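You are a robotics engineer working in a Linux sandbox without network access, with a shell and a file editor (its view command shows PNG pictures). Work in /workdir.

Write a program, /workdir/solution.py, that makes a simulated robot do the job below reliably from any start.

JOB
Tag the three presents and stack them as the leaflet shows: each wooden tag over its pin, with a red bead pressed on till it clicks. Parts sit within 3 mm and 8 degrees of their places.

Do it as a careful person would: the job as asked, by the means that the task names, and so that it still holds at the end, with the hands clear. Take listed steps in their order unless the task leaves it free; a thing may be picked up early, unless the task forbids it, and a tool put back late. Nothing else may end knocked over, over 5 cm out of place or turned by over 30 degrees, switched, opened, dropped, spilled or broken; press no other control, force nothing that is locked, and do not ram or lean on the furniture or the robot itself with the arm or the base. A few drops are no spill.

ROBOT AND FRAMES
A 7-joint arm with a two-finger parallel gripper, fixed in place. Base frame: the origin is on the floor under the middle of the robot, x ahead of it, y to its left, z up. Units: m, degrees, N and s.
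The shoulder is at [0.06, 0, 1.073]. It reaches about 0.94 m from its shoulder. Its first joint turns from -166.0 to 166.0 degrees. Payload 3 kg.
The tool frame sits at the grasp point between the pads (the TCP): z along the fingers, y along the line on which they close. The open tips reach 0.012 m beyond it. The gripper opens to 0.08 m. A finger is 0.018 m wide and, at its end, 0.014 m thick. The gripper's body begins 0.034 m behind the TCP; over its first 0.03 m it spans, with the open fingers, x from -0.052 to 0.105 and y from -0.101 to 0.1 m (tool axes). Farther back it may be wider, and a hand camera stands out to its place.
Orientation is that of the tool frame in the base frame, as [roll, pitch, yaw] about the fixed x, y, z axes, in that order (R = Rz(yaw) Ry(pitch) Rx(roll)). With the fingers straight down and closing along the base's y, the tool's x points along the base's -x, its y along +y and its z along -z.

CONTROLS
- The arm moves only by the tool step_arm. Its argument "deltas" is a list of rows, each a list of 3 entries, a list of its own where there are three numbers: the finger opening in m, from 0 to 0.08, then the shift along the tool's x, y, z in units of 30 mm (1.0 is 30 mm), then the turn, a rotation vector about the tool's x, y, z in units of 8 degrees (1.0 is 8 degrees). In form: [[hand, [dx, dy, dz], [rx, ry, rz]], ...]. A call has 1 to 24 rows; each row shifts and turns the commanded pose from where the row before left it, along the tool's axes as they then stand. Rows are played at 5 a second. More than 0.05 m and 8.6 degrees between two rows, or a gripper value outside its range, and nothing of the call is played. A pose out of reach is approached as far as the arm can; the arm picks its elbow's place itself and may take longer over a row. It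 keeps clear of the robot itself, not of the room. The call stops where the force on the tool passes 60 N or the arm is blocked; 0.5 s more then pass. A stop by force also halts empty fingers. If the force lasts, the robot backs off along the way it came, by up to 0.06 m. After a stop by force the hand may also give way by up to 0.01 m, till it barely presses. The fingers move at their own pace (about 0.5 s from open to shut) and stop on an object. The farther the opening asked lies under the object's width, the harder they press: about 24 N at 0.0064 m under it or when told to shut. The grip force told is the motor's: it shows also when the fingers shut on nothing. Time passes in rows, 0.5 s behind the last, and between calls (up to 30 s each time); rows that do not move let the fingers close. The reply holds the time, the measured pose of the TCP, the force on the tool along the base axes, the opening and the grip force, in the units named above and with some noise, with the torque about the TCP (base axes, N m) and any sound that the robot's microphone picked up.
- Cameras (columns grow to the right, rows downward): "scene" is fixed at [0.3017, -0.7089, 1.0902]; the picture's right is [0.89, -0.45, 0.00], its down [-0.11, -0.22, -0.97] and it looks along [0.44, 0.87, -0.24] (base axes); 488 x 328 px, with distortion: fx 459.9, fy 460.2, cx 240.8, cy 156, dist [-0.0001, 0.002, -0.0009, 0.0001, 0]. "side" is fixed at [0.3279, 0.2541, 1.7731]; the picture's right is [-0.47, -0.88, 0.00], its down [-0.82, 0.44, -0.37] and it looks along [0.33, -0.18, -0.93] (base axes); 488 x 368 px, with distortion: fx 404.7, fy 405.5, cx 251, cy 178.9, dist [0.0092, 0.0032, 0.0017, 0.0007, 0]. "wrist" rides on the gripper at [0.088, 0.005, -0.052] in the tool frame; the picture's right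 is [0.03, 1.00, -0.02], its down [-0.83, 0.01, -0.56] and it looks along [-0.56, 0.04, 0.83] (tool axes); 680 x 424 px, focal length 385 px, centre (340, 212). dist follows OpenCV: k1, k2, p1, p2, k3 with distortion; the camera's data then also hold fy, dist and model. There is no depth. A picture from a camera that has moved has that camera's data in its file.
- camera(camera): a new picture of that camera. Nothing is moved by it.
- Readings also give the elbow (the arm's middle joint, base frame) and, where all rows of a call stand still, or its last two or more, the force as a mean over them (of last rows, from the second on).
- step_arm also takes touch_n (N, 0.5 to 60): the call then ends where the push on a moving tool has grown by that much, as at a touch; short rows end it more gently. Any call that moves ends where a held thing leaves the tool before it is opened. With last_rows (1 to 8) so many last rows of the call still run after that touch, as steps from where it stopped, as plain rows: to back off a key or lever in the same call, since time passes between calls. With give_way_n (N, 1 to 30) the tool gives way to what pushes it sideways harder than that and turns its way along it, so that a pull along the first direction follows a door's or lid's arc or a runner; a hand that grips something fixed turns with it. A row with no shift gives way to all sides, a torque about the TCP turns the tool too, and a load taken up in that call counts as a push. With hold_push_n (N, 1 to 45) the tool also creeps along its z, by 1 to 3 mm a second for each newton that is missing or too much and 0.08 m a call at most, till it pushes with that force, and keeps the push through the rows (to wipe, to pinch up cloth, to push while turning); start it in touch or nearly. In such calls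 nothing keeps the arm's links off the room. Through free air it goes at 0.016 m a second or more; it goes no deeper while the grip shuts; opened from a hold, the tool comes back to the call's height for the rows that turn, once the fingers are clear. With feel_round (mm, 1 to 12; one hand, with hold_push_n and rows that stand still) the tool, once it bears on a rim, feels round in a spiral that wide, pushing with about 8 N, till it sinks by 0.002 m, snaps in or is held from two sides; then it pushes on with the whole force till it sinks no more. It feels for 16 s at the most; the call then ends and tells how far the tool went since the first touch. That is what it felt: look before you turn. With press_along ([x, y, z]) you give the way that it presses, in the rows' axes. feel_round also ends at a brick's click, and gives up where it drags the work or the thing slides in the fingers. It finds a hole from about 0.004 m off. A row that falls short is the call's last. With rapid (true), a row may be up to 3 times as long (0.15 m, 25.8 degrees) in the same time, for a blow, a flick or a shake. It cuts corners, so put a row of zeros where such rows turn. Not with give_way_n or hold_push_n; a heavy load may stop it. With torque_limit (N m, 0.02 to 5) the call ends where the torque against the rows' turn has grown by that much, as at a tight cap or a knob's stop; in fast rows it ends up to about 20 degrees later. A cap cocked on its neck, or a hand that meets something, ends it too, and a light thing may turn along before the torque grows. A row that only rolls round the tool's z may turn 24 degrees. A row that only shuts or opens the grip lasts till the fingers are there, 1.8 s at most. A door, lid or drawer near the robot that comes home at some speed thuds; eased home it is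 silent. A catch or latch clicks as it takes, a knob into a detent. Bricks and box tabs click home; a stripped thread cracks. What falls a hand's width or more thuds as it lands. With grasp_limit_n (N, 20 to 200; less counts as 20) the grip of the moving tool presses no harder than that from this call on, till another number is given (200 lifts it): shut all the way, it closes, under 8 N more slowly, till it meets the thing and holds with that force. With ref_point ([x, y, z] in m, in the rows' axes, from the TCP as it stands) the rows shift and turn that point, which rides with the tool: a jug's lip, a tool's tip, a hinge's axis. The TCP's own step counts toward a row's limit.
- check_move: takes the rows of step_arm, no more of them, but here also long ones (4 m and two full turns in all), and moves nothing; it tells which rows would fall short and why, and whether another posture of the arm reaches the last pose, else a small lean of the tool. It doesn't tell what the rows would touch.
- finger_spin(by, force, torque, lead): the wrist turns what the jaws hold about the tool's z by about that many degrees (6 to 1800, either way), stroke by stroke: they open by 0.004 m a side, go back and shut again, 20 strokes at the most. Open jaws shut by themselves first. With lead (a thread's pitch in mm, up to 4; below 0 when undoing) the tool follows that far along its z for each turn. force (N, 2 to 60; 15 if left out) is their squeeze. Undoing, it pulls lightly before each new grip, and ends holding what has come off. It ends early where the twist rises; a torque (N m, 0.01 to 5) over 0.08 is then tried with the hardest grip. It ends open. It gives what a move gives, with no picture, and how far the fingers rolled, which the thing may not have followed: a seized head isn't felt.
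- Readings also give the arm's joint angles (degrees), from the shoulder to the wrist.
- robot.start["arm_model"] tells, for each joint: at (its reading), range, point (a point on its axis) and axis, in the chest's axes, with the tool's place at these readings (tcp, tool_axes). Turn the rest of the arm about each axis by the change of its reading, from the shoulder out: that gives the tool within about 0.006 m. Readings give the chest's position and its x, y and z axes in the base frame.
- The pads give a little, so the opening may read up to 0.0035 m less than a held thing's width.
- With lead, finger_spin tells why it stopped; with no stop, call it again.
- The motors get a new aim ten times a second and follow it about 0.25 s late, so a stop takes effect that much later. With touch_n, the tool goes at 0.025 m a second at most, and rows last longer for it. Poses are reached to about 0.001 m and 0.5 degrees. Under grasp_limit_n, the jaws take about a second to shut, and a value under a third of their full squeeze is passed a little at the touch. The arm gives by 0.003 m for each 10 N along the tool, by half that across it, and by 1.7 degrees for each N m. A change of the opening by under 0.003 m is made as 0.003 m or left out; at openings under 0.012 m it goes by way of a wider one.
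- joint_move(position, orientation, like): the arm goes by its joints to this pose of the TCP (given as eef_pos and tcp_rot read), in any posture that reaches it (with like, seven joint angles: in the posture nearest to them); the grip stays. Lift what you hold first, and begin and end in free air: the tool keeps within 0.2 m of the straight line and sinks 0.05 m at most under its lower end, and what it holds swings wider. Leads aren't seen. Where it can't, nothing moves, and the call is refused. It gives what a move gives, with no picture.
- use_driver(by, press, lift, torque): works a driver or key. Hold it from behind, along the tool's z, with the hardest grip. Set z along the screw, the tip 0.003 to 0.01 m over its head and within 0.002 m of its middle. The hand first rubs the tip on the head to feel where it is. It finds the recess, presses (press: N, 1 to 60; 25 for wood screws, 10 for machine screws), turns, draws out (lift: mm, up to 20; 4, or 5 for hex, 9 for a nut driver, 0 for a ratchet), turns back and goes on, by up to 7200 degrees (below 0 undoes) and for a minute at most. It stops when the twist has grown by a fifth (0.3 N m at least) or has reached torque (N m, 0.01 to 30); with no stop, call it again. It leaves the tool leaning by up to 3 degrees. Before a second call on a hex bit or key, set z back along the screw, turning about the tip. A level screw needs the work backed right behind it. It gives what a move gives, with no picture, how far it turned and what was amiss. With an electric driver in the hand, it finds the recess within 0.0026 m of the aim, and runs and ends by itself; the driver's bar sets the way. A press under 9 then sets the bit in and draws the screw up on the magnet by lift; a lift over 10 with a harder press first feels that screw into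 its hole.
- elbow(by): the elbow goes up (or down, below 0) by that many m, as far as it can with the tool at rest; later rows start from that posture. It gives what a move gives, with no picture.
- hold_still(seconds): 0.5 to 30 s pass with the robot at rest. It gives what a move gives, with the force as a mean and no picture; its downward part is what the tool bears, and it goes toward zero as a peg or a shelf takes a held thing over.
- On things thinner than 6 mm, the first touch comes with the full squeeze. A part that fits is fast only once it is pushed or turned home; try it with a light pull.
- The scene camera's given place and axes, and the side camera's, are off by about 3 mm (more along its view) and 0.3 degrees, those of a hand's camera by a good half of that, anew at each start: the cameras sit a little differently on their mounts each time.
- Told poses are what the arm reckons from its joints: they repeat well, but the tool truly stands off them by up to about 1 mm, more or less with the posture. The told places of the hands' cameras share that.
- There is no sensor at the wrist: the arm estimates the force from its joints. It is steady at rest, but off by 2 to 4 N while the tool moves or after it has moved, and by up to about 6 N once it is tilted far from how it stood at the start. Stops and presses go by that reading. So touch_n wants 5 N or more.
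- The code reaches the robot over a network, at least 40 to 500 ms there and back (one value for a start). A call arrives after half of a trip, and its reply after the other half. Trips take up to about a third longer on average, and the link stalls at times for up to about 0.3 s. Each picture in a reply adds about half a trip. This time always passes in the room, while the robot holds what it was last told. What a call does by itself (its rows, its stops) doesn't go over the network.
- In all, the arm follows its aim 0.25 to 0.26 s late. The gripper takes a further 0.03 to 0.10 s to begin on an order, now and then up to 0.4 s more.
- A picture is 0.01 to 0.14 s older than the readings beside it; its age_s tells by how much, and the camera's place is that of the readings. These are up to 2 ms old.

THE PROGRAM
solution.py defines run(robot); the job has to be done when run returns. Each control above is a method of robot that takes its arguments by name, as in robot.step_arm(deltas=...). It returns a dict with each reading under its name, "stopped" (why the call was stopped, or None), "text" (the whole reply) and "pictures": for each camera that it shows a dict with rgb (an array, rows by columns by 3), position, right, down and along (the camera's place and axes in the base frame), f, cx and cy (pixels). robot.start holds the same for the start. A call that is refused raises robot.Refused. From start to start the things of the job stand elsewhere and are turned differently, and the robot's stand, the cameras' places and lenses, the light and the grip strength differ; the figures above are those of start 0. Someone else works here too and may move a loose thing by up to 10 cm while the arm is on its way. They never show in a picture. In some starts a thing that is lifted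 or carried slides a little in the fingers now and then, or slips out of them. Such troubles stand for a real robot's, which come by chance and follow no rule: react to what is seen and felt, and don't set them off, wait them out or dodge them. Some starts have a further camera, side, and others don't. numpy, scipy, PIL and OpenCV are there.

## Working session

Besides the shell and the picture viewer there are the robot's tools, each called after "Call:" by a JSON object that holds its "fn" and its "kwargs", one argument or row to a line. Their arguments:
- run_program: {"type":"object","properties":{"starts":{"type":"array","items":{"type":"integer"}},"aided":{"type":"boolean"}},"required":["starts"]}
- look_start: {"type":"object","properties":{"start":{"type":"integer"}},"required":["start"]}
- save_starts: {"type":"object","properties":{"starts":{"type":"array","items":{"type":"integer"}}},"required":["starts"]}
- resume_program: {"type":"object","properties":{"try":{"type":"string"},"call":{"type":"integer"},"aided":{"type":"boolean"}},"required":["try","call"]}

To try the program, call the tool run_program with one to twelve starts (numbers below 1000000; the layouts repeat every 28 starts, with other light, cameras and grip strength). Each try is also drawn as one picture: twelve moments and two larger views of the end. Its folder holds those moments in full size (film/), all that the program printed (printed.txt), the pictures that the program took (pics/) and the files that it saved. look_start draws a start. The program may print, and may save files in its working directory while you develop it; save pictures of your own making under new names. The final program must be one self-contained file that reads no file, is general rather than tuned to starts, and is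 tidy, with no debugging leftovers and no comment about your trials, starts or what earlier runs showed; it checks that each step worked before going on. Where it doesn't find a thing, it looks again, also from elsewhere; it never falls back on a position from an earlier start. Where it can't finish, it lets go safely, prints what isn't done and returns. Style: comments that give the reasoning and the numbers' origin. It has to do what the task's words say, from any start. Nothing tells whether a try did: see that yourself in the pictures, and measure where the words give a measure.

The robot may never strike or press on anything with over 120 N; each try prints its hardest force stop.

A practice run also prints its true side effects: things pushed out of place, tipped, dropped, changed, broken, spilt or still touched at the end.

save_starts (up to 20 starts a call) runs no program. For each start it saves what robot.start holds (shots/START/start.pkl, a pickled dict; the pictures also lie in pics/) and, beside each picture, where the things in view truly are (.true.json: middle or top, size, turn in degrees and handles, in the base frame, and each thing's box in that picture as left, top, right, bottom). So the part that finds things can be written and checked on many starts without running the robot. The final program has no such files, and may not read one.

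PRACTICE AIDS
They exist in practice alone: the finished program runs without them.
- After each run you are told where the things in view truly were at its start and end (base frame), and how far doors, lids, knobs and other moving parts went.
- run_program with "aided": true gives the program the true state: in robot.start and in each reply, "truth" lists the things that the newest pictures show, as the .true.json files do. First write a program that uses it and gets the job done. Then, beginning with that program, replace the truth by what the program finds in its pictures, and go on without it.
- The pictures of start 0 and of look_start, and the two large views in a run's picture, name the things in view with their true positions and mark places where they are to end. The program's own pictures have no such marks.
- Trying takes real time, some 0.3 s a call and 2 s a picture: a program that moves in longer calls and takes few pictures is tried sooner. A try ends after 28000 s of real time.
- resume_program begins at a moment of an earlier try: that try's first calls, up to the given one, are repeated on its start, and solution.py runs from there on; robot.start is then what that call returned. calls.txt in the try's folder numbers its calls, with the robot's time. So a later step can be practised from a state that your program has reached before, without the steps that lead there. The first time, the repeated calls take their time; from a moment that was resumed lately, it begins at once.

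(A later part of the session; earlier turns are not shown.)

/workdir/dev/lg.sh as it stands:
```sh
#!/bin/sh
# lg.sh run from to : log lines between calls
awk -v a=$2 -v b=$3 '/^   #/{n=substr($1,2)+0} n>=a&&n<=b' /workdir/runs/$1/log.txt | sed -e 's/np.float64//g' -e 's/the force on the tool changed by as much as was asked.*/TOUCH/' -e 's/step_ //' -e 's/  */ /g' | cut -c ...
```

View /workdir/v/a.png

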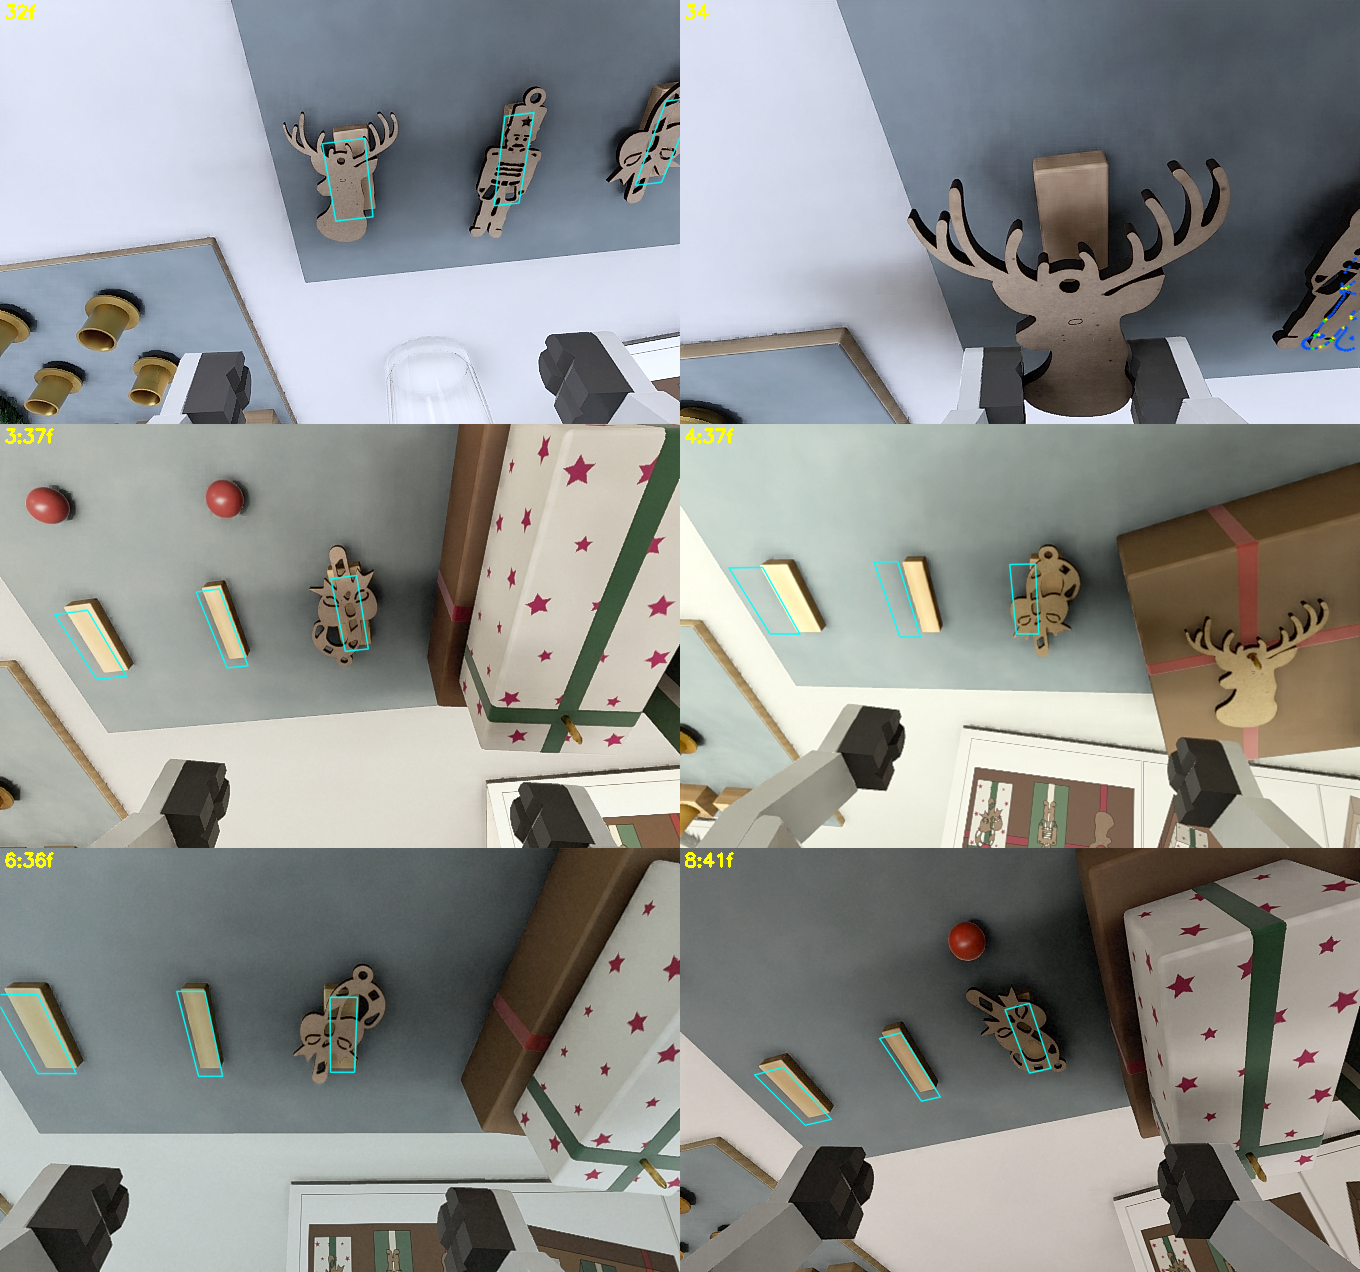

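```bash
cd /workdir/dev && ./lg.sh 015_start5 62 175 150 | grep -v -e "present fit" -e "present rest" -e "tag rest" | sed -e 's/q \[.*\] *\(stopped.*\)\?$/\1/' -e 's/\[\[.*//' 
```

```text
 #62 pic 18
reindeer tag fit 0.993 488.0 [763.5 311.9 764. ] yaw -57.9 tilt 0.2 True 
grasp reindeer tag (1.6666666666666667, 'sides', array([ -2.41, -33.4 , 8.48]), array([20., 0., -0.]), (188.34548564684854))
 #63 116.5 n=6 [733.8 296.9 802.4] F [1.2, -1.2, 0.3] w 47.0 
 #64 pic 19
reindeer tag fit 1.0 488.0 [763.3 311.5 764.4] yaw -57.9 tilt 0.3 True 
 #65 117.7 n=2 [734.1 295.6 802.5] F [1.6, -0.5, -0.3] w 47.0 
 #66 120.0 n=8 {'touch_n': 8} [733.8 295.5 773. ] F [0.9, -0.1, 0.2] w 47.0 
 #67 121.6 n=2 [733.7 295.4 772.9] F [0.92, -0.11, 0.29] w 25.2 
 #68 122.6 n=2 [733.5 295.3 793.3] F [0.4, -0.6, -2.1] w 25.2 
 #69 pic 20
 TRUTH reindeer tag (0.753, 0.305, 0.782) -57.0 0
reindeer tag fit 1.0 422.0 [764. 311.6 784.9] yaw -57.0 tilt 0.4 True 
hold change [-0.2 1.1 0.1] yaw 1.1 tilt 0.5
 #70 128.3 n=24 [523.8 429.1 881. ] F [2.4, -0.5, -1.0] w 25.2 
 #71 131.9 n=15 [382.6 463.4 858.6] F [3.0, -1.0, 0.1] w 25.2 
 #72 134.2 n=2 {'touch_n': 10} [383. 463.2 821.8] F [0.3, 0.3, 1.6] w 25.2 
 #73 pic 21
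 TRUTH reindeer tag (0.379, 0.484, 0.809) 18.0 4
reindeer tag fit 1.0 420.0 [375.2 496.8 810.4] yaw 17.8 tilt 4.1 True 
hold change [ 1.3 -0.3 -3. ] yaw -2.2 tilt 3.8
 #74 135.4 n=2 [383.6 463.9 821.1] F [-0.5, -1.1, 0.5] w 25.2 
 #75 136.4 n=2 [384.5 462.9 821.2] F [-0.9, -0.9, 0.6] w 25.2 
 #76 137.4 n=2 [384.3 463.5 820.7] F [-0.6, -1.3, 0.3] w 25.2 
 #77 138.4 n=2 {'touch_n': 6} [384.4 463.2 818.1] F [0.1, -1.0, 1.0] w 25.2 
 #78 pic 22
 TRUTH reindeer tag (0.379, 0.485, 0.807) 19.0 0
reindeer tag fit 1.0 418.0 [375. 496.8 809. ] yaw 19.6 tilt 0.6 True 
hold change [-0.2 -0.2 -0. ] yaw -0.1 tilt 0.2
threaded None [ 0.5 10.97 0.59]
 #79 139.5 n=2 [384. 463.3 836.1] F [0.6, -0.7, -1.2] w 25.2 
SETBACK the reindeer tag can't be put in place as it is held
 #80 140.5 n=2 [384. 462.9 855.8] F [0.8, -0.3, -1.5] w 25.2 
 #81 142.6 n=6 [501.2 354.3 858.7] F [0.1, -0.3, 0.3] w 25.2 
 #82 146.6 n=4 {'touch_n': 10} [502.1 355. 777.8] F [0.8, -1.6, 2.8] w 25.2 
 #83 148.2 n=4 {'touch_n': 6} [502.3 354.8 768.5] F [0.9, -1.2, 3.0] w 25.2 stopped in row 4: TOUCH
 #84 149.3 n=2 [502.2 354.8 768.6] F [1.27, -0.75, 2.17] w 34.1 
 #85 150.5 n=3 [501.7 354.4 797.5] F [0.7, 0.3, -0.2] w 34.2 
 #86 151.6 n=1 [502. 354.3 819.9] F [1.0, -0.7, -0.2] w 34.2 
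 #87 153.8 n=7 [505.7 376.4 883.9] F [1.6, -1.21, 0.15] w 80.0 
 #88 pic 23
 TRUTH reindeer tag (0.497, 0.377, 0.754) 19.0 0
reindeer tag fit 1.0 488.0 [492.7 389.2 756.2] yaw 19.3 tilt 0.0 True 
grasp reindeer tag (5.666666666666667, 'flat', array([ -2.41, -33.4 , 12.08]), array([20., 0., -0.]), (-109.62443403014947))
 #89 156.3 n=6 [501.9 356.2 798.2] F [1.4, -1.0, 2.0] w 47.0 
 #90 pic 24
reindeer tag fit 1.0 488.0 [492.9 389. 756.8] yaw 19.3 tilt 0.3 True 
 #91 157.6 n=2 [501.7 357.3 799.3] F [1.0, -1.0, 0.8] w 47.0 
 #92 160.3 n=10 {'touch_n': 6} [502.2 357.1 768. ] F [0.4, 0.2, 2.5] w 47.0 stopped in row 10: TOUCH
 #93 161.2 n=1 [502.2 357.1 768. ] F [0.6, 0.4, 2.0] w 47.0 
 #94 162.4 n=2 [502.1 357.5 768.3] F [0.83, 0.08, 1.37] w 25.1 
 #95 163.3 n=2 [501.6 356.8 788.4] F [1.7, -1.0, -1.4] w 25.1 
 #96 pic 25
 TRUTH reindeer tag (0.497, 0.377, 0.775) 21.0 0
reindeer tag fit 1.0 424.0 [492.5 388.9 776.9] yaw 21.0 tilt 0.3 True 
hold change [-0.4 -0. 0.6] yaw 1.7 tilt 0.5
 #97 164.7 n=2 [501.7 356.7 861.7] F [1.9, -1.0, -0.6] w 25.1 
 #98 166.5 n=6 [383.6 464.9 862. ] F [2.9, -1.1, 1.2] w 25.1 
 #99 168.7 n=2 {'touch_n': 10} [383.1 464.6 827.3] F [1.2, -0.1, 1.4] w 25.1 
 #100 pic 26
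 TRUTH reindeer tag (0.379, 0.485, 0.814) 20.0 0
reindeer tag fit 1.0 422.0 [374.3 496.8 816.2] yaw 19.8 tilt 0.2 True 
hold change [-0.3 -0.1 0.3] yaw -0.1 tilt 0.1
 #101 169.8 n=2 [384.4 464.7 823.3] F [1.8, -1.4, 1.6] w 0.0 stopped in row 2: the held thing left the tool; the comm
 #102 170.8 n=2 [383.3 464.2 823.3] F [2.2, -1.3, 1.2] w 0.0 
 #103 171.8 n=2 [384.3 465.8 823.4] F [1.9, -1.7, 0.5] w 0.0 
 #104 172.8 n=2 [383.5 464.3 822.1] F [1.9, -1.2, 0.8] w 0.0 
 #105 173.7 n=2 [383.6 465.7 823.3] F [2.0, -1.9, 0.2] w 0.0 
 #106 174.7 n=2 [383.3 464.2 823.3] F [2.1, -1.4, 0.1] w 0.0 
 #107 175.7 n=2 [383.6 465.5 823.6] F [2.2, -1.9, 0.3] w 0.0 
 #108 176.7 n=2 [383.7 464.5 822.3] F [2.1, -1.3, 0.8] w 0.0 
 #109 178.5 n=6 {'touch_n': 6} [383.6 464.6 813.8] F [2.0, -0.4, 2.2] w 0.0 
 #110 pic 27
 TRUTH reindeer tag (0.373, 0.452, 0.796) 73.0 0
SETBACK the reindeer tag slipped out of the fingers
 #111 179.5 n=2 [383.5 464.3 834.3] F [0.5, -0.2, -1.1] w 0.0 
 #112 180.7 n=1 [384. 464.2 864.5] F [0.6, -0.9, -1.1] w 0.0 
 #113 183.1 n=6 [387.9 484.3 925.9] F [1.13, -2.2, -0.58] w 80.0 
 #114 pic 28
reindeer tag fit 0.318 488.0 [373.4 498.6 808.5] yaw 18.9 tilt 6.3 True 
reindeer tag fit 0.318 488.0 [373.4 498.6 808.5] yaw 18.9 tilt 6.3 True 
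 #115 188.4 n=20 [ 340.7 449.2 1016. ] F [1.34, 1.27, -0.21] w 80.0 
 #116 pic 29
reindeer tag fit 0.993 488.0 [360.3 455.2 798. ] yaw 73.1 tilt 0.6 True 
reindeer tag fit 0.515 488.0 [369.7 473.5 817.2] yaw 146.0 tilt 13.0 True 
 #117 193.1 n=6 [368.9 459.2 921.5] F [1.9, -0.8, 1.5] w 80.0 
 #118 pic 30
reindeer tag fit 0.994 488.0 [360.2 455.1 798.1] yaw 72.9 tilt 0.1 True 
grasp reindeer tag (4.0, 'flat', array([ -2.41, -33.4 , 9.72]), array([ 0., -0., 0.]), (-70.29994876496488))
 #119 196.7 n=11 [391.6 442.8 858.3] F [2.1, -1.0, 0.6] w 47.0 
 #120 198.4 n=2 {'touch_n': 10} [392. 442.9 837.4] F [1.1, -0.4, 1.1] w 47.0 
 #121 pic 31
reindeer tag fit 1.0 488.0 [360.5 455.3 798.3] yaw 72.9 tilt 0.1 True 
 #122 199.6 n=2 [391.4 442.9 838. ] F [1.4, -0.4, 0.0] w 47.0 
 #123 202.1 n=9 {'touch_n': 6} [392.1 442.9 807.2] F [2.1, -0.7, 2.4] w 47.0 stopped in row 9: TOUCH
 #124 202.8 n=1 [392.1 442.9 807.3] F [2.4, -0.7, 1.9] w 47.0 
 #125 204.0 n=2 [391. 443.1 807.6] F [2.25, -0.74, 1.57] w 25.2 
 #126 205.0 n=2 [391. 443. 827.4] F [1.6, 0.4, -0.8] w 25.2 
 #127 pic 32
 TRUTH reindeer tag (0.372, 0.452, 0.816) 73.0 0
reindeer tag fit 0.993 447.0 [359.4 455.7 818.1] yaw 72.7 tilt 0.1 True 
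hold change [0.4 0.5 0.4] yaw -0.2 tilt 0.2
 #128 206.0 n=1 [391.4 443.1 859.1] F [1.7, 0.0, -1.3] w 25.2 
 #129 208.5 n=9 [384.1 464. 838.5] F [0.8, 0.3, 0.9] w 25.2 
 #130 209.8 n=2 {'touch_n': 10} [384.4 463.9 825.1] F [1.9, -0.5, 2.3] w 25.2 
 #131 pic 33
 TRUTH reindeer tag (0.38, 0.485, 0.814) 20.0 0
reindeer tag fit 0.993 450.0 [375.5 497. 816.3] yaw 19.7 tilt 0.2 True 
hold change [0. 0.2 0.4] yaw -0.0 tilt 0.0
 #132 210.9 n=1 [383.9 464.4 856.5] F [0.8, -0.8, -0.2] w 25.2 
 #133 212.0 n=2 [382.5 462.5 857. ] F [1.4, -0.8, 0.2] w 25.2 
 #134 214.2 n=2 {'touch_n': 10} [383. 462.3 820.9] F [1.9, -0.9, 1.5] w 25.2 
 #135 pic 34
 TRUTH reindeer tag (0.379, 0.483, 0.81) 18.0 3
reindeer tag fit 1.0 449.0 [374.4 495.4 813.2] yaw 18.5 tilt 2.8 True 
hold change [-0.2 -0.3 -0.1] yaw 0.1 tilt 0.1
 #136 215.4 n=2 [382.6 464. 817.4] F [3.3, 0.1, 1.3] w 25.2 
 #137 216.4 n=2 [382.6 464. 817.3] F [3.0, 1.4, 2.1] w 25.2 
 #138 217.4 n=2 [383. 463.3 817.4] F [2.4, 1.5, 2.8] w 25.2 
 #139 219.6 n=9 {'touch_n': 6} [382.9 463.6 809.8] F [2.4, 2.2, 0.9] w 25.2 stopped in row 8: TOUCH
 #140 pic 35
 TRUTH big brown present (0.448, 0.506, 0.78) 20.0 0
 TRUTH starry present (0.526, 0.534, 0.821) 20.0 0
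 TRUTH reindeer tag (0.379, 0.484, 0.803) 18.0 10
 TRUTH red bead (0.554, 0.291, 0.761) 90.0 0
reindeer tag fit 0.604 369.0 [374.6 496.5 801.2] yaw 19.0 tilt 3.2 True 
reindeer tag fit 0.604 369.0 [374.6 496.5 801.2] yaw 19.0 tilt 3.2 True 
reindeer tag fit 0.69 430.0 [377.9 492.5 801.6] yaw 12.5 tilt 1.8 True 
reindeer tag fit 0.564 382.0 [385.4 495.2 801. ] yaw 24.0 tilt 0.6 True 
reindeer tag fit 0.556 377.0 [369.7 496. 801.6] yaw 11.4 tilt 1.7 True 
SETBACK the reindeer tag isn't seen in the fingers
 #141 221.2 n=2 [383.1 462.1 829.3] F [0.8, -1.7, -1.5] w 25.2 
 #142 222.2 n=1 [383.1 462. 855.5] F [2.3, -1.7, -1.2] w 25.2 
 #143 224.6 n=9 [350.2 595.7 778.7] F [1.2, -0.4, 0.2] w 25.2 
 #144 226.1 n=4 {'touch_n': 6} [351.2 595.9 767.6] F [1.3, -1.0, 1.0] w 25.2 stopped in row 4: TOUCH
 #145 227.1 n=2 [351.1 595.9 767.6] F [1.31, -1.05, 1.0] w 34.2 
 #146 228.3 n=3 [350.6 595.3 797.7] F [0.8, -0.6, -2.1] w 34.2 
 #147 229.5 n=1 [349.8 596. 825.4] F [1.8, -0.2, -0.3] w 34.2 
 #148 231.6 n=6 [355.6 616.8 882.5] F [2.05, -2.1, 0.29] w 80.0 
 #149 pic 36
 TRUTH big brown present (0.448, 0.505, 0.78) 20.0 0
 TRUTH slim green present (0.45, 0.506, 0.821) 20.0 0
 TRUTH reindeer tag (0.347, 0.617, 0.754) 18.0 0
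reindeer tag fit 1.0 488.0 [342.6 628.9 756.7] yaw 18.5 tilt 0.1 True 
grasp reindeer tag (4.0, 'flat', array([ -2.41, -33.4 , 9.72]), array([ 0., -0., 0.]), (224.5171512789081))
 #150 234.2 n=6 [350.7 596.5 796. ] F [1.4, -0.5, 0.7] w 47.0 
 #151 pic 37
reindeer tag fit 1.0 488.0 [342.6 629.1 756.7] yaw 18.5 tilt 0.2 True 
 #152 235.4 n=2 [350.7 596.2 797. ] F [1.2, -0.3, -0.5] w 47.0 
 #153 238.1 n=10 {'touch_n': 6} [350.1 596.1 765.9] F [0.4, -0.4, 2.0] w 46.9 stopped in row 10: TOUCH
 #154 238.9 n=1 [350.1 596.1 765.9] F [0.8, -0.2, 1.3] w 47.0 
 #155 240.1 n=2 [350.5 596.3 766. ] F [0.78, -0.27, 0.96] w 25.2 
 #156 241.1 n=2 [350.9 596.1 785.7] F [2.3, 0.6, -0.5] w 25.2 
 #157 pic 38
 TRUTH reindeer tag (0.347, 0.617, 0.774) 18.0 0
reindeer tag fit 1.0 450.0 [343.4 629. 776.3] yaw 18.2 tilt 0.1 True 
hold change [0.8 0.2 0.4] yaw -0.2 tilt 0.1
 #158 242.3 n=2 [350.5 596.3 855.9] F [1.8, -0.4, 0.3] w 25.2 
 #159 244.1 n=6 [381.4 463.3 855.4] F [1.1, -0.8, -1.2] w 25.2 
 #160 246.2 n=2 {'touch_n': 10} [382.3 463.5 822.1] F [1.0, -2.2, 2.2] w 24.8 
 #161 pic 39
 TRUTH reindeer tag (0.379, 0.482, 0.809) 18.0 3
reindeer tag fit 1.0 445.0 [374.3 494.1 810.1] yaw 18.6 tilt 3.3 True 
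hold change [-0.8 -2.1 -2.8] yaw -0.2 tilt 3.7
 #162 247.6 n=2 [382.7 465.4 838.4] F [1.5, -1.7, -1.0] w 24.8 
 #163 248.8 n=2 {'touch_n': 10} [383.2 465. 825.7] F [1.3, -1.3, 1.3] w 24.8 
 #164 pic 40
 TRUTH reindeer tag (0.379, 0.484, 0.813) 20.0 0
reindeer tag fit 1.0 446.0 [374.3 496.1 815.5] yaw 20.3 tilt 0.2 True 
hold change [ 0.1 0.1 -0. ] yaw 0.0 tilt 0.1
 #165 250.1 n=2 [383.1 465.1 822.9] F [1.3, -1.2, 1.3] w 24.8 
 #166 251.0 n=2 [384.1 465.2 823. ] F [0.4, -1.5, 1.0] w 24.8 
 #167 252.0 n=2 [384.1 465.2 823. ] F [0.4, -1.5, 1.0] w 24.8 
 #168 253.0 n=2 [383.1 465.1 821.9] F [1.3, -1.1, 1.5] w 24.8 
 #169 254.0 n=2 [384. 465.3 822.9] F [0.9, -1.2, 0.8] w 24.8 
 #170 256.4 n=9 {'touch_n': 6} [384.1 465.4 809.2] F [1.8, 0.0, 2.5] w 24.8 
 #171 pic 41
 TRUTH reindeer tag (0.38, 0.484, 0.797) 20.0 0
reindeer tag fit 0.979 434.0 [375.4 496.4 799.1] yaw 20.3 tilt 0.4 True 
hold change [ 0.2 -0.1 0. ] yaw -0.0 tilt 0.2
threaded None [0.74 0.24 0.38]
 #172 257.8 n=2 [384.1 465.4 809.1] F [1.85, 0.01, 2.51] w 33.7 
 #173 258.9 n=3 [383.6 465.3 839.1] F [2.3, 0.5, -1.3] w 33.7 
 #174 259.7 n=1 [383.4 465.8 871.5] F [1.5, 0.5, -1.1] w 33.7 
 #175 261.5 n=5 [390.5 475. 905.7] F [0.96, -1.64, -0.13] w 79.8 
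```

```bash
cd /workdir/dev && cat > lq.sh <<'EOF'
#!/bin/sh
/workdir/dev/lg.sh $1 $2 $3 ${4:-150} | grep -v -e " rest " | sed -e 's/q \[[^]]*\] *//' -e 's/\[\[.*//' -e "s/{'touch_n': \([0-9]*\)}/T\1/"
EOF
chmod +x lq.sh; ./lq.sh 015_start21 106 190 | grep -v "present fit" | grep -v -e "TRUTH s" -e "TRUTH red" | head -120; ./lq.sh 015_start5 131 131
```

```text
 #106 pic 34
reindeer tag fit 1.0 488.0 [739.5 413.9 761.1] yaw 137.2 tilt 0.2 True 
grasp reindeer tag ((5.666666666666667), 'flat', array([ -2.4 , -33.24, 12.09]), array([-20., -0., 0.]), (15.438251856355066))
 #107 201.3 n=6 [763.9 436.9 802.7] F [-0.8, -0.5, -1.7] w 46.8 
 #108 pic 35
reindeer tag fit 1.0 488.0 [739.7 414.3 760.9] yaw 137.2 tilt 0.1 True 
 #109 202.7 n=2 [763.7 436.7 803.5] F [-0.3, -0.7, -3.4] w 46.8 
 #110 205.4 n=10 T6 [763.7 437.2 767.2] F [-0.5, 0.4, -0.3] w 46.8 
 #111 206.2 n=1 [763.7 437. 767.4] F [-0.4, 0.3, -0.2] w 46.8 
 #112 207.5 n=2 [763.7 437. 767.4] F [-0.41, 0.29, -0.35] w 25.5 
 #113 208.5 n=2 [764. 436.6 788.4] F [0.8, 2.1, -3.2] w 25.5 
 #114 pic 36
 TRUTH reindeer tag (0.748, 0.424, 0.78) 137.0 0
reindeer tag fit 0.481 426.0 [739.7 413.8 776.5] yaw 138.1 tilt 0.9 True 
reindeer tag fit 0.481 426.0 [739.7 413.8 776.5] yaw 138.1 tilt 0.9 True 
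reindeer tag fit 0.612 409.0 [749.8 426.1 776.5] yaw 134.6 tilt 2.9 True 
reindeer tag fit 0.504 388.0 [729. 415. 776.5] yaw 141.1 tilt 0.7 True 
SETBACK the reindeer tag isn't seen in the fingers
 #115 210.5 n=2 [763.8 436.5 808. ] F [1.0, -0.1, -2.5] w 25.5 
 #116 213.4 n=10 [532.3 452.6 777.5] F [0.1, 1.5, -0.9] w 25.5 
 #117 214.8 n=4 T6 [532.9 453.2 765.6] F [-0.7, -0.1, 0.1] w 25.5 
 #118 216.1 n=2 [532.8 453.3 765.5] F [-0.94, 0.45, 0.93] w 34.6 
 #119 217.3 n=3 [532.7 453.1 794.6] F [-1.2, 0.5, -2.5] w 34.6 
 #120 218.4 n=1 [532.8 453.4 821. ] F [0.9, 1.9, -1.9] w 34.6 
 #121 220.6 n=6 [506.1 425.5 873.2] F [1.83, 0.2, -1.68] w 80.1 
 #122 pic 37
 TRUTH reindeer tag (0.517, 0.441, 0.752) 137.0 0
reindeer tag fit 1.0 488.0 [508.3 430.4 753.4] yaw 137.6 tilt 0.1 True 
grasp reindeer tag (4.0, 'flat', array([ -2.4 , -33.24, 9.74]), array([ 0., -0., 0.]), (3.798403404596286))
 #123 223.2 n=6 [532.6 453.4 793.3] F [-1.6, 0.9, -0.6] w 47.1 
 #124 pic 38
reindeer tag fit 1.0 488.0 [508.5 430.2 753.5] yaw 137.6 tilt 0.0 True 
 #125 224.7 n=2 [532.2 452.9 793.3] F [-1.2, 1.5, -0.5] w 47.1 
 #126 227.4 n=10 T6 [533. 452.9 763.5] F [-0.6, 1.0, -0.4] w 47.1 stopped in row 10: TOUCH
 #127 228.3 n=1 [533. 452.9 763.5] F [-0.4, 1.1, -1.0] w 47.1 
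 #128 229.6 n=2 [532.5 453.8 763.4] F [-0.03, 1.04, -1.45] w 25.5 
 #129 230.6 n=2 [532.8 453.1 783.6] F [0.9, -1.6, -3.0] w 26.0 
 #130 pic 39
 TRUTH reindeer tag (0.517, 0.442, 0.766) 136.0 15
reindeer tag fit 0.399 447.0 [508.5 429.7 773.8] yaw 137.0 tilt 3.2 False 
reindeer tag fit 0.399 447.0 [508.5 429.7 773.8] yaw 137.0 tilt 3.2 False 
reindeer tag fit 0.547 444.0 [507.6 425.7 773.4] yaw 142.2 tilt 3.9 True 
SETBACK the reindeer tag isn't seen in the fingers
 #131 232.6 n=2 [532.6 452.9 803.9] F [2.1, 0.5, -0.7] w 25.2 
 #132 234.2 n=4 [532.4 452.5 775. ] F [0.7, 1.8, -2.0] w 25.2 
 #133 236.0 n=4 T6 [532.1 452.5 763.6] F [0.7, -0.9, 1.3] w 25.5 stopped in row 4: TOUCH
 #134 237.7 n=2 [532.1 452.6 763.6] F [0.86, -0.7, 0.94] w 34.6 
 #135 239.0 n=3 [532. 452.2 793.2] F [1.8, 0.5, -1.7] w 34.6 
 #136 240.1 n=1 [531.9 452.4 820.5] F [0.7, -0.4, -1.0] w 34.6 
 #137 242.3 n=6 [506.3 424.9 874.5] F [0.98, 0.05, 0.08] w 79.8 
 #138 pic 40
 TRUTH reindeer tag (0.516, 0.44, 0.752) 136.0 0
reindeer tag fit 1.0 488.0 [507.2 430.1 753.6] yaw 136.4 tilt 0.1 True 
grasp reindeer tag (4.0, 'flat', array([ -2.4 , -33.24, 9.74]), array([ 0., -0., 0.]), (2.556212738608508))
 #139 244.9 n=6 [531. 452.7 793.4] F [1.5, 1.7, 0.6] w 46.8 
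 #140 pic 41
reindeer tag fit 1.0 488.0 [507.3 429.8 753.5] yaw 136.3 tilt 0.1 True 
 #141 246.4 n=2 [532.7 452.3 794. ] F [-0.4, 0.4, -0.5] w 46.8 
 #142 249.1 n=10 T6 [532.6 451.8 763.4] F [-0.8, 1.4, 0.1] w 46.8 stopped in row 10: TOUCH
 #143 249.9 n=1 [532.7 451.8 763.4] F [-0.4, 1.6, -0.6] w 46.8 
 #144 251.2 n=2 [532.6 452.1 763.5] F [-0.2, 1.63, -1.18] w 25.5 
 #145 252.2 n=2 [532.6 452.3 783. ] F [-0.7, -0.2, -0.6] w 25.5 
 #146 pic 42
 TRUTH reindeer tag (0.516, 0.44, 0.772) 135.0 0
reindeer tag fit 1.0 452.0 [507.1 430. 773.4] yaw 135.3 tilt 0.1 True 
hold change [0.6 0.4 0. ] yaw -1.0 tilt 0.3
 #147 253.4 n=1 [532.2 452.3 815.3] F [1.0, -1.3, -1.3] w 25.5 
 #148 255.3 n=6 [501.4 611.7 835.8] F [1.1, -0.9, -1.7] w 25.5 
 #149 256.6 n=2 T10 [501.1 611.9 823.6] F [0.3, -1.3, 0.7] w 25.5 
 #150 pic 43
 TRUTH reindeer tag (0.494, 0.592, 0.812) 169.0 0
reindeer tag fit 0.986 453.0 [492.5 579.3 813.5] yaw 169.2 tilt 0.3 True 
hold change [-0. -0.1 -0.5] yaw -0.0 tilt 0.1
 #151 258.1 n=2 [500.8 611.9 818. ] F [-1.4, -1.3, 0.6] w 25.5 
 #152 260.3 n=8 T6 [501.4 612.5 806.2] F [-0.2, -0.4, 0.6] w 25.5 
 #153 pic 44
 TRUTH reindeer tag (0.494, 0.593, 0.795) 169.0 0
reindeer tag fit 0.979 436.0 [492.5 579.7 796.7] yaw 169.2 tilt 0.2 True 
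hold change [0.2 0.2 0.5] yaw 0.0 tilt 0.0
threaded None [0.44 1.4 0.24]
 #154 261.7 n=2 [501.4 612.4 806.4] F [-0.3, -0.34, 0.62] w 34.3 
 #155 262.9 n=3 [500.8 611.4 836.4] F [1.2, 0.9, -4.6] w 34.3 
 #156 263.8 n=1 [500.6 611.8 867.2] F [1.4, 1.4, -3.4] w 34.3 
 #157 265.8 n=5 [494.5 585.2 899.8] F [0.6, 0.48, 0.25] w 80.1 
 #158 pic 45
 TRUTH reindeer tag (0.494, 0.592, 0.794) 169.0 0
reindeer tag fit 1.0 475.0 [492.1 579.4 795.2] yaw 169.2 tilt 0.1 True 
VERIFY reindeer tag True [0.29 0. 0.22]
 #159 269.0 n=10 [672.4 447.2 878.3] F [0.5, -0.6, -0.3] w 80.1 
 #160 pic 46
nutcracker tag fit 0.996 557.0 [656.4 436.1 760.7] yaw 135.1 tilt 0.2 True 
grasp nutcracker tag (0.0, 'sides', array([ 0. , -36.94, 6.14]), array([ 0., -0., 0.]), (8.476925960163385))
 #161 271.4 n=6 [683.1 462.7 796.7] F [1.4, -2.1, -1.4] w 46.0 
 #162 pic 47
nutcracker tag fit 1.0 557.0 [656.1 435.9 761. ] yaw 135.0 tilt 0.3 True 
 #163 272.9 n=2 [681.4 461.8 797.8] F [2.3, -1.4, -0.4] w 46.0 
 #164 275.1 n=8 T8 [681.4 461.5 767.4] F [0.7, 0.3, -0.7] w 46.0 
 #165 276.4 n=2 [681.4 461.5 767.6] F [0.68, 0.34, -0.59] w 25.2 
 #166 277.4 n=2 [681. 461.4 787.8] F [1.0, -3.1, -0.3] w 25.2 
 #167 pic 48
 TRUTH nutcracker tag (0.683, 0.462, 0.779) 134.0 0
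nutcracker tag fit 0.945 438.0 [655.8 436.4 780.9] yaw 134.6 tilt 0.6 True 
hold change [ 0.2 -1.4 -0.7] yaw -0.4 tilt 0.7
 #168 280.6 n=10 [420.5 603.8 864.7] F [0.3, -1.4, -0.9] w 25.2 
 #169 281.7 n=2 T10 [420.7 603.8 860.4] F [0.0, -0.3, -0.5] w 25.2 
 #170 pic 49
 TRUTH nutcracker tag (0.422, 0.605, 0.853) 169.0 0
nutcracker tag fit 0.963 437.0 [413.9 568.5 854.3] yaw 168.7 tilt 0.1 True 
hold change [-0. 0.4 0.5] yaw -0.1 tilt 0.0
 #171 283.1 n=2 [421.1 605.6 856.4] F [-0.4, -1.3, 0.1] w 25.2 
 #172 284.1 n=2 [420.1 604.9 857.6] F [-0.1, -1.6, -0.3] w 25.2 
 #173 285.2 n=2 [421.7 604.8 856.5] F [-1.2, -0.5, -0.2] w 25.2 
 #174 286.2 n=2 [419.9 605. 856.5] F [0.4, -0.1, 0.2] w 25.2 
 #175 287.3 n=2 [421.5 604.4 857.7] F [-0.4, -0.1, 0.5] w 25.2 
 #176 288.4 n=2 [421. 605.6 856.4] F [-0.4, -0.3, 0.7] w 25.2 
 #177 289.4 n=2 [420.7 604.7 857.2] F [0.0, -1.1, -0.9] w 25.2 
 #178 291.6 n=7 T6 [420.7 604.8 850.9] F [0.3, -0.6, 1.7] w 25.0 stopped in row 7: TOUCH
 #179 pic 50
 TRUTH nutcracker tag (0.421, 0.604, 0.842) 168.0 8
nutcracker tag fit 0.676 427.0 [413.5 567.9 845.7] yaw 168.8 tilt 0.7 True 
 #131 pic 33
 TRUTH reindeer tag (0.38, 0.485, 0.814) 20.0 0
reindeer tag fit 0.993 450.0 [375.5 497. 816.3] yaw 19.7 tilt 0.2 True 
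hold change [0. 0.2 0.4] yaw -0.0 tilt 0.0
brown present fit 0.895 167.0 [448.3 502.5 789.2] yaw 18.4 tilt 3.1 True 
```

```bash
cd /workdir/dev && ./lg.sh 015_start21 170 170;  ./lg.sh 015_start21 179 179; grep -e "TRUTH big" -e "pic " ../runs/015_start21/log.txt | grep -B1 TRUTH; ./lq.sh 015_start21 21 100 | grep -v -e "TRUTH [rnc]" 
```

```text
 #170 pic 49
 TRUTH nutcracker tag (0.422, 0.605, 0.853) 169.0 0
nutcracker tag fit 0.963 437.0 [413.9 568.5 854.3] yaw 168.7 tilt 0.1 True [[56, 45, 34], [6, 4, 3]]
hold change [-0. 0.4 0.5] yaw -0.1 tilt 0.0
green present fit 1.0 181.0 [421.9 609.6 833.7] yaw 168.5 tilt 0.2 True [[210, 207, 201], [82, 106, 92]]
green present rest [421.9 609.5 834.1] yaw 168.4 tilt 0.0
 #179 pic 50
 TRUTH nutcracker tag (0.421, 0.604, 0.842) 168.0 8
nutcracker tag fit 0.676 427.0 [413.5 567.9 845.7] yaw 168.8 tilt 0.7 True [[39, 34, 24], [22, 23, 16]]
nutcracker tag fit 0.676 427.0 [413.5 567.9 845.7] yaw 168.8 tilt 0.7 True [[39, 34, 24], [22, 23, 16]]
nutcracker tag fit 0.72 493.0 [412.2 563.6 847.4] yaw 168.1 tilt 3.3 True [[53, 43, 32], [27, 27, 18]]
nutcracker tag fit 0.62 420.0 [414. 572.1 844.2] yaw 171.9 tilt 0.7 True [[54, 46, 35], [33, 28, 20]]
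nutcracker tag fit 0.543 483.0 [400.9 567.5 841. ] yaw 155.4 tilt 4.3 True [[49, 47, 36], [41, 41, 30]]
SETBACK the nutcracker tag isn't seen in the fingers
   #2 pic 0
      TRUTH big brown present (0.452, 0.558, 0.777) 171.0 0
--
   #19 pic 6
      TRUTH big brown present (0.413, 0.611, 0.777) 170.0 0
--
   #33 pic 11
      TRUTH big brown present (0.425, 0.61, 0.777) 169.0 0
 #21 pic 7
green present fit 0.97 342.0 [210.5 640.4 790.6] yaw 130.2 tilt 0.7 True 
starry present fit 0.925 330.0 [199.8 844.4 788.1] yaw 72.7 tilt 5.4 True 
starry present fit 0.603 318.0 [221.4 838.8 789.2] yaw -104.4 tilt 3.1 True 
reindeer tag fit 0.946 488.0 [740.5 414.8 759.1] yaw 137.4 tilt 0.4 True 
reindeer tag fit 0.521 488.0 [738.9 513.2 672.5] yaw -43.5 tilt 16.2 False 
nutcracker tag fit 0.571 22.0 [153.7 905.8 747.7] yaw -1.7 tilt 1.9 False 
nutcracker tag fit 0.868 557.0 [656.7 436.9 759. ] yaw 135.1 tilt 0.6 True 
nutcracker tag fit 0.7 557.0 [706.7 487.1 762.4] yaw -45.1 tilt 3.3 True 
nutcracker tag fit 0.608 557.0 [707.1 487.3 758.6] yaw -44.7 tilt 0.9 True 
nutcracker tag fit 0.724 557.0 [712.3 493.4 754.7] yaw -43.7 tilt 5.2 True 
candy cane tag fit 0.667 4.0 [156.3 648.4 750.8] yaw 29.6 tilt 0.0 False None
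candy cane tag fit 0.95 548.0 [609.6 484.7 760. ] yaw 132.8 tilt 0.7 True 
candy cane tag fit 0.761 548.0 [630. 505.8 722.1] yaw 138.0 tilt 4.0 True 
candy cane tag fit 0.741 37.0 [685.1 459. 717.2] yaw 142.3 tilt 3.2 False 
candy cane tag fit 0.565 548.0 [658. 534.5 744.1] yaw -47.9 tilt 2.6 True 
red bead fit 1.0 13.0 [263.6 660.4 757.8] yaw -108.3 tilt 0.0 False None
red bead fit 1.0 60.0 [635.1 354.1 757.8] yaw -144.1 tilt 0.0 True 
red bead fit 0.9 60.0 [675.8 264.5 757.8] yaw -144.1 tilt 0.0 True 
red bead fit 0.929 60.0 [721.1 276.1 757.8] yaw -144.1 tilt 0.0 True 
red bead fit 1.0 13.0 [263.6 660.4 757.8] yaw -108.3 tilt 0.0 False None
red bead fit 1.0 4.0 [634.9 354.2 757.8] yaw -144.1 tilt 0.0 False None
red bead fit 0.9 60.0 [675.8 264.5 757.8] yaw -144.1 tilt 0.0 True 
red bead fit 0.929 60.0 [721.1 276.1 757.8] yaw -144.1 tilt 0.0 True 
red bead fit 1.0 13.0 [263.6 660.4 757.8] yaw -108.3 tilt 0.0 False None
red bead fit 1.0 4.0 [634.9 354.2 757.8] yaw -144.1 tilt 0.0 False None
red bead fit 0.929 60.0 [721.1 276.1 757.8] yaw -144.1 tilt 0.0 True 
 #22 57.1 n=17 [197.1 625.3 891.3] F [-0.4, 0.0, -1.1] w 80.1 
 #23 pic 8
green present fit 1.0 322.0 [211. 639.7 792.1] yaw 130.2 tilt 0.1 True 
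grasp green present (0.0, 'sides', array([ 0., 0., -8.]), array([ 0., -0., 0.]), (-36.52439182930456))
 #24 59.1 n=4 [211.8 640.4 839.7] F [2.6, -1.0, -0.4] w 69.9 
 #25 61.0 n=2 T10 [211.9 639.8 814.6] F [1.2, 0.0, 0.5] w 69.9 
 #26 pic 9
green present fit 1.0 319.0 [210.9 639.9 792.5] yaw 130.1 tilt 0.1 True 
 #27 62.4 n=2 [210.5 640.2 814.6] F [1.3, 0.4, 0.3] w 69.9 
 #28 64.6 n=8 T8 [211.3 640. 783.5] F [0.6, -0.6, -0.5] w 69.9 
 #29 65.9 n=2 [210.9 640. 783.5] F [1.21, -1.05, -0.13] w 49.9 
 #30 67.0 n=2 [211.2 640. 803.8] F [0.6, -1.3, -2.3] w 49.9 
 #31 pic 10
 TRUTH slim green present (0.211, 0.64, 0.798) 130.0 0
green present fit 1.0 209.0 [211.1 640. 812.9] yaw 130.2 tilt 0.1 True 
hold change [0.1 0.1 1.1] yaw -0.0 tilt 0.2
 #32 70.1 n=11 [448.5 557.8 854.4] F [-1.09, -0.84, -2.15] w 49.9 
 #33 pic 11
 TRUTH big brown present (0.425, 0.61, 0.777) 169.0 0
 TRUTH slim green present (0.449, 0.558, 0.848) 171.0 0
green present fit 1.0 209.0 [448.8 557.9 863.4] yaw 170.6 tilt 0.2 True 
hold change [-0.4 -0.3 -0. ] yaw -0.0 tilt 0.2
brown present fit 0.224 301.0 [453.5 552.5 793.3] yaw 169.4 tilt 0.8 False 
brown present fit 0.224 301.0 [453.5 552.5 793.3] yaw 169.4 tilt 0.8 False 
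 #34 71.8 n=1 [448. 558.3 884.5] F [1.0, -1.5, -1.4] w 49.9 
 #35 74.1 n=8 [ 408.5 483.7 1004.8] F [0.89, 0.08, -1.93] w 49.9 
 #36 pic 12
 TRUTH slim green present (0.409, 0.484, 0.999) 145.0 0
brown present fit 1.0 17.0 [464.9 592.6 793.1] yaw -124.9 tilt 0.0 False None
 #37 79.2 n=15 [ 524.4 513.8 1004.2] F [-0.17, 0.25, -1.79] w 49.9 
 #38 pic 13
 TRUTH slim green present (0.525, 0.514, 0.998) -125.0 0
 #39 84.5 n=16 [ 493.5 630.9 1004.2] F [-1.05, -0.8, -3.81] w 49.9 
 #40 pic 14
 TRUTH slim green present (0.494, 0.631, 0.998) -35.0 0
brown present fit 0.523 338.0 [439.3 689.2 791.3] yaw 168.9 tilt 1.0 False 
 #41 91.7 n=24 [ 418.2 613.1 1004. ] F [1.7, 1.1, -1.0] w 49.9 
 #42 95.3 n=15 [ 377.5 600.5 1004.1] F [2.15, -0.33, -1.25] w 49.9 
 #43 pic 15
 TRUTH slim green present (0.378, 0.601, 0.998) 55.0 0
 #44 100.9 n=18 [ 208.7 640.9 1010. ] F [-0.07, 0.84, -2.29] w 49.9 
 #45 pic 16
 TRUTH slim green present (0.209, 0.641, 1.003) 168.0 0
 #46 105.0 n=9 [ 344. 524.4 1009.6] F [0.61, 0.94, -2.93] w 49.9 
 #47 pic 17
 TRUTH slim green present (0.344, 0.525, 1.004) 152.0 1
 #48 108.4 n=8 [ 480.2 416.7 1010.7] F [-1.43, -0.52, -2.86] w 49.9 
 #49 pic 18
 TRUTH slim green present (0.481, 0.417, 1.005) 136.0 0
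brown present fit 0.95 201.0 [397.9 613.3 793.4] yaw 168.8 tilt 0.3 True 
brown present fit 0.979 204.0 [411.6 610.6 793.4] yaw 168.7 tilt 0.3 True 
 #50 112.5 n=9 [366.3 556.6 980. ] F [2.1, 0.5, -1.9] w 49.9 
 #51 pic 19
 TRUTH slim green present (0.367, 0.557, 0.974) 136.0 0
brown present fit 0.286 66.0 [410.9 612.8 790.3] yaw 167.8 tilt 4.6 True None
brown present fit 0.286 66.0 [410.9 612.8 790.3] yaw 167.8 tilt 4.6 True None
 #52 116.3 n=14 [ 623.5 312.8 1009. ] F [-0.03, 1.2, -1.87] w 49.9 
 #53 pic 20
 TRUTH slim green present (0.624, 0.313, 1.003) 120.0 0
 #54 122.8 n=22 [ 319.5 717.1 1010.7] F [0.72, 1.79, -0.72] w 49.9 
 #55 pic 21
 TRUTH slim green present (0.32, 0.717, 1.004) -103.0 0
 #56 126.8 n=10 [ 477.2 577.2 1009.6] F [-0.1, 1.2, -3.0] w 49.9 
 #57 pic 22
 TRUTH slim green present (0.478, 0.578, 1.003) -117.0 0
brown present fit 0.562 186.0 [560.4 548.8 794.5] yaw -10.7 tilt 3.8 True 
brown present fit 1.0 186.0 [423.5 610.2 789.8] yaw 168.8 tilt 0.9 True 
 #58 129.6 n=4 [488. 583.5 976.5] F [-1.7, 0.7, -2.6] w 49.9 
 #59 pic 23
 TRUTH slim green present (0.489, 0.584, 0.97) -118.0 1
brown present fit 0.947 136.0 [423.6 610. 790.7] yaw 168.9 tilt 1.2 True 
 #60 133.2 n=13 [420.2 610.2 853.5] F [1.6, -2.6, -0.5] w 49.9 
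 #61 pic 24
 TRUTH slim green present (0.42, 0.611, 0.847) 169.0 0
green present fit 1.0 209.0 [420.1 610.3 862.1] yaw 169.5 tilt 0.2 True 
hold change [ 0.4 0. -0.4] yaw 0.1 tilt 0.1
brown present fit 0.992 314.0 [424.6 609.4 792.4] yaw 169.0 tilt 0.1 True 
 #62 135.0 n=4 [422.4 610. 829.3] F [-0.1, -0.2, 0.0] w 49.9 
 #63 136.1 n=2 [421.8 609.5 829.3] F [0.3, -0.4, -0.6] w 49.9 
 #64 137.3 n=3 T6 [421.7 609.8 825.3] F [0.3, 1.1, 0.6] w 49.9 
 #65 138.6 n=2 [421.6 609.6 824.3] F [0.78, 0.54, -0.86] w 59.0 
 #66 139.8 n=3 [421.1 609.7 853.8] F [0.7, -0.7, -1.7] w 59.0 
 #67 140.8 n=1 [421.1 609.5 885.9] F [0.3, 0.3, 1.2] w 59.0 
 #68 142.7 n=5 [422.6 601.5 917.9] F [1.5, 1.64, -1.01] w 79.8 
 #69 pic 25
 TRUTH slim green present (0.422, 0.61, 0.819) 168.0 0
brown present fit 0.992 510.0 [424.6 609.1 792.5] yaw 169.0 tilt 0.1 True 
green present fit 0.986 302.0 [421.8 609.6 833.4] yaw 168.5 tilt 0.3 True 
VERIFY green present True [0.28 0. 0.44]
 #70 146.2 n=12 [190.8 765.6 889.4] F [0.8, -0.6, -0.5] w 79.8 
 #71 pic 26
starry present fit 0.966 318.0 [200.3 843.8 789.5] yaw 72.9 tilt 5.3 True 
grasp starry present None
relay starry present 10.917 pin [ 0. 34.17 16.49] [ 17.5 -30.31 0. ] 21.098
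 #72 149.5 n=9 [167. 854.9 832.7] F [1.9, 1.9, -1.2] w 22.4 
 #73 pic 27
starry present fit 0.978 249.0 [200.6 844.1 789.4] yaw 73.0 tilt 5.2 True 
 #74 150.9 n=2 [167. 854.9 832.9] F [1.8, 2.0, -1.2] w 22.4 
 #75 153.1 n=8 T8 [166.3 854.7 802.6] F [2.4, -0.1, -1.8] w 22.4 
 #76 154.4 n=2 [166.7 854.8 803. ] F [1.33, 0.39, -2.65] w 1.6 
 #77 155.4 n=2 [167.1 854.6 823.2] F [1.9, 0.2, -3.1] w 1.6 
 #78 pic 28
 TRUTH starry present (0.202, 0.843, 0.795) 73.0 5
starry present fit 1.0 107.0 [201.3 843.6 809.8] yaw 73.0 tilt 5.4 True 
hold change [ 0.2 -0.4 -0.1] yaw 0.2 tilt 0.2
 #79 159.4 n=15 [211.7 733.9 820.5] F [2.0, 0.3, -1.2] w 1.6 
 #80 161.3 n=4 T6 [211.8 734. 809.1] F [1.3, -0.3, 2.0] w 1.8 stopped in row 4: TOUCH
 #81 162.6 n=2 [211.8 734. 809. ] F [1.17, -0.33, 1.57] w 10.7 
 #82 163.8 n=3 [211.3 734.2 839.2] F [1.7, -0.3, -2.2] w 10.7 
 #83 168.6 n=20 [227.3 726.4 893.3] F [-1.14, 0.0, -0.41] w 79.8 
 #84 pic 29
 TRUTH starry present (0.245, 0.724, 0.777) 73.0 0
starry present fit 0.967 311.0 [244.6 723.6 792.4] yaw 73.4 tilt 0.3 True 
grasp starry present (0.0, 'sides', array([ 0., 0., -8.]), array([ 0., -0., 0.]), (-92.22577879003074))
 #85 170.6 n=4 [244.8 723.9 840.8] F [0.7, 0.3, -1.5] w 69.7 
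 #86 172.5 n=2 T10 [244.7 723.6 814.5] F [0.8, -1.0, -0.4] w 69.7 
 #87 pic 30
starry present fit 0.985 318.0 [244.5 723.9 792.5] yaw 73.4 tilt 0.2 True 
 #88 174.0 n=2 [244.7 724.3 814.5] F [1.8, 0.4, -2.4] w 69.7 
 #89 176.2 n=8 T8 [244.6 724.1 784.4] F [-1.5, -0.3, -1.8] w 69.7 
 #90 177.5 n=2 [244.7 724.1 784.3] F [-1.47, -0.27, -1.63] w 49.9 
 #91 178.5 n=2 [244.5 723.9 804.6] F [1.0, 0.4, -2.3] w 49.9 
 #92 pic 31
 TRUTH starry present (0.245, 0.724, 0.798) 73.0 0
starry present fit 1.0 197.0 [244.3 723.7 812.8] yaw 73.5 tilt 0.3 True 
hold change [-0.3 0.1 0.2] yaw -0.1 tilt 0.1
 #93 179.7 n=1 [244.5 723.6 835.1] F [1.5, 0.6, -3.8] w 49.9 
 #94 183.2 n=14 [341.6 624.9 856.4] F [0.3, -0.4, -2.4] w 49.9 
 #95 184.2 n=2 T10 [342. 624.9 856.1] F [0.9, -0.3, -1.3] w 49.9 
 #96 pic 32
 TRUTH starry present (0.342, 0.625, 0.849) 169.0 0
starry present fit 1.0 197.0 [342.2 624.8 864.7] yaw 169.0 tilt 0.1 True 
hold change [0.1 0. 0.4] yaw 0.0 tilt 0.0
brown present fit 1.0 29.0 [425.9 608.4 793.4] yaw 168.9 tilt 0.9 True None
 #97 186.0 n=4 [344.5 624. 830.1] F [1.1, 0.3, -0.5] w 49.9 
 #98 187.0 n=2 [343.9 624.8 829.9] F [1.0, -0.2, -0.3] w 49.9 
 #99 188.3 n=3 T6 [344.1 625.1 825.8] F [2.1, 0.2, 1.7] w 49.9 
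 #100 190.0 n=2 [344.2 625. 824.8] F [1.52, -0.16, 1.47] w 59.0 
```

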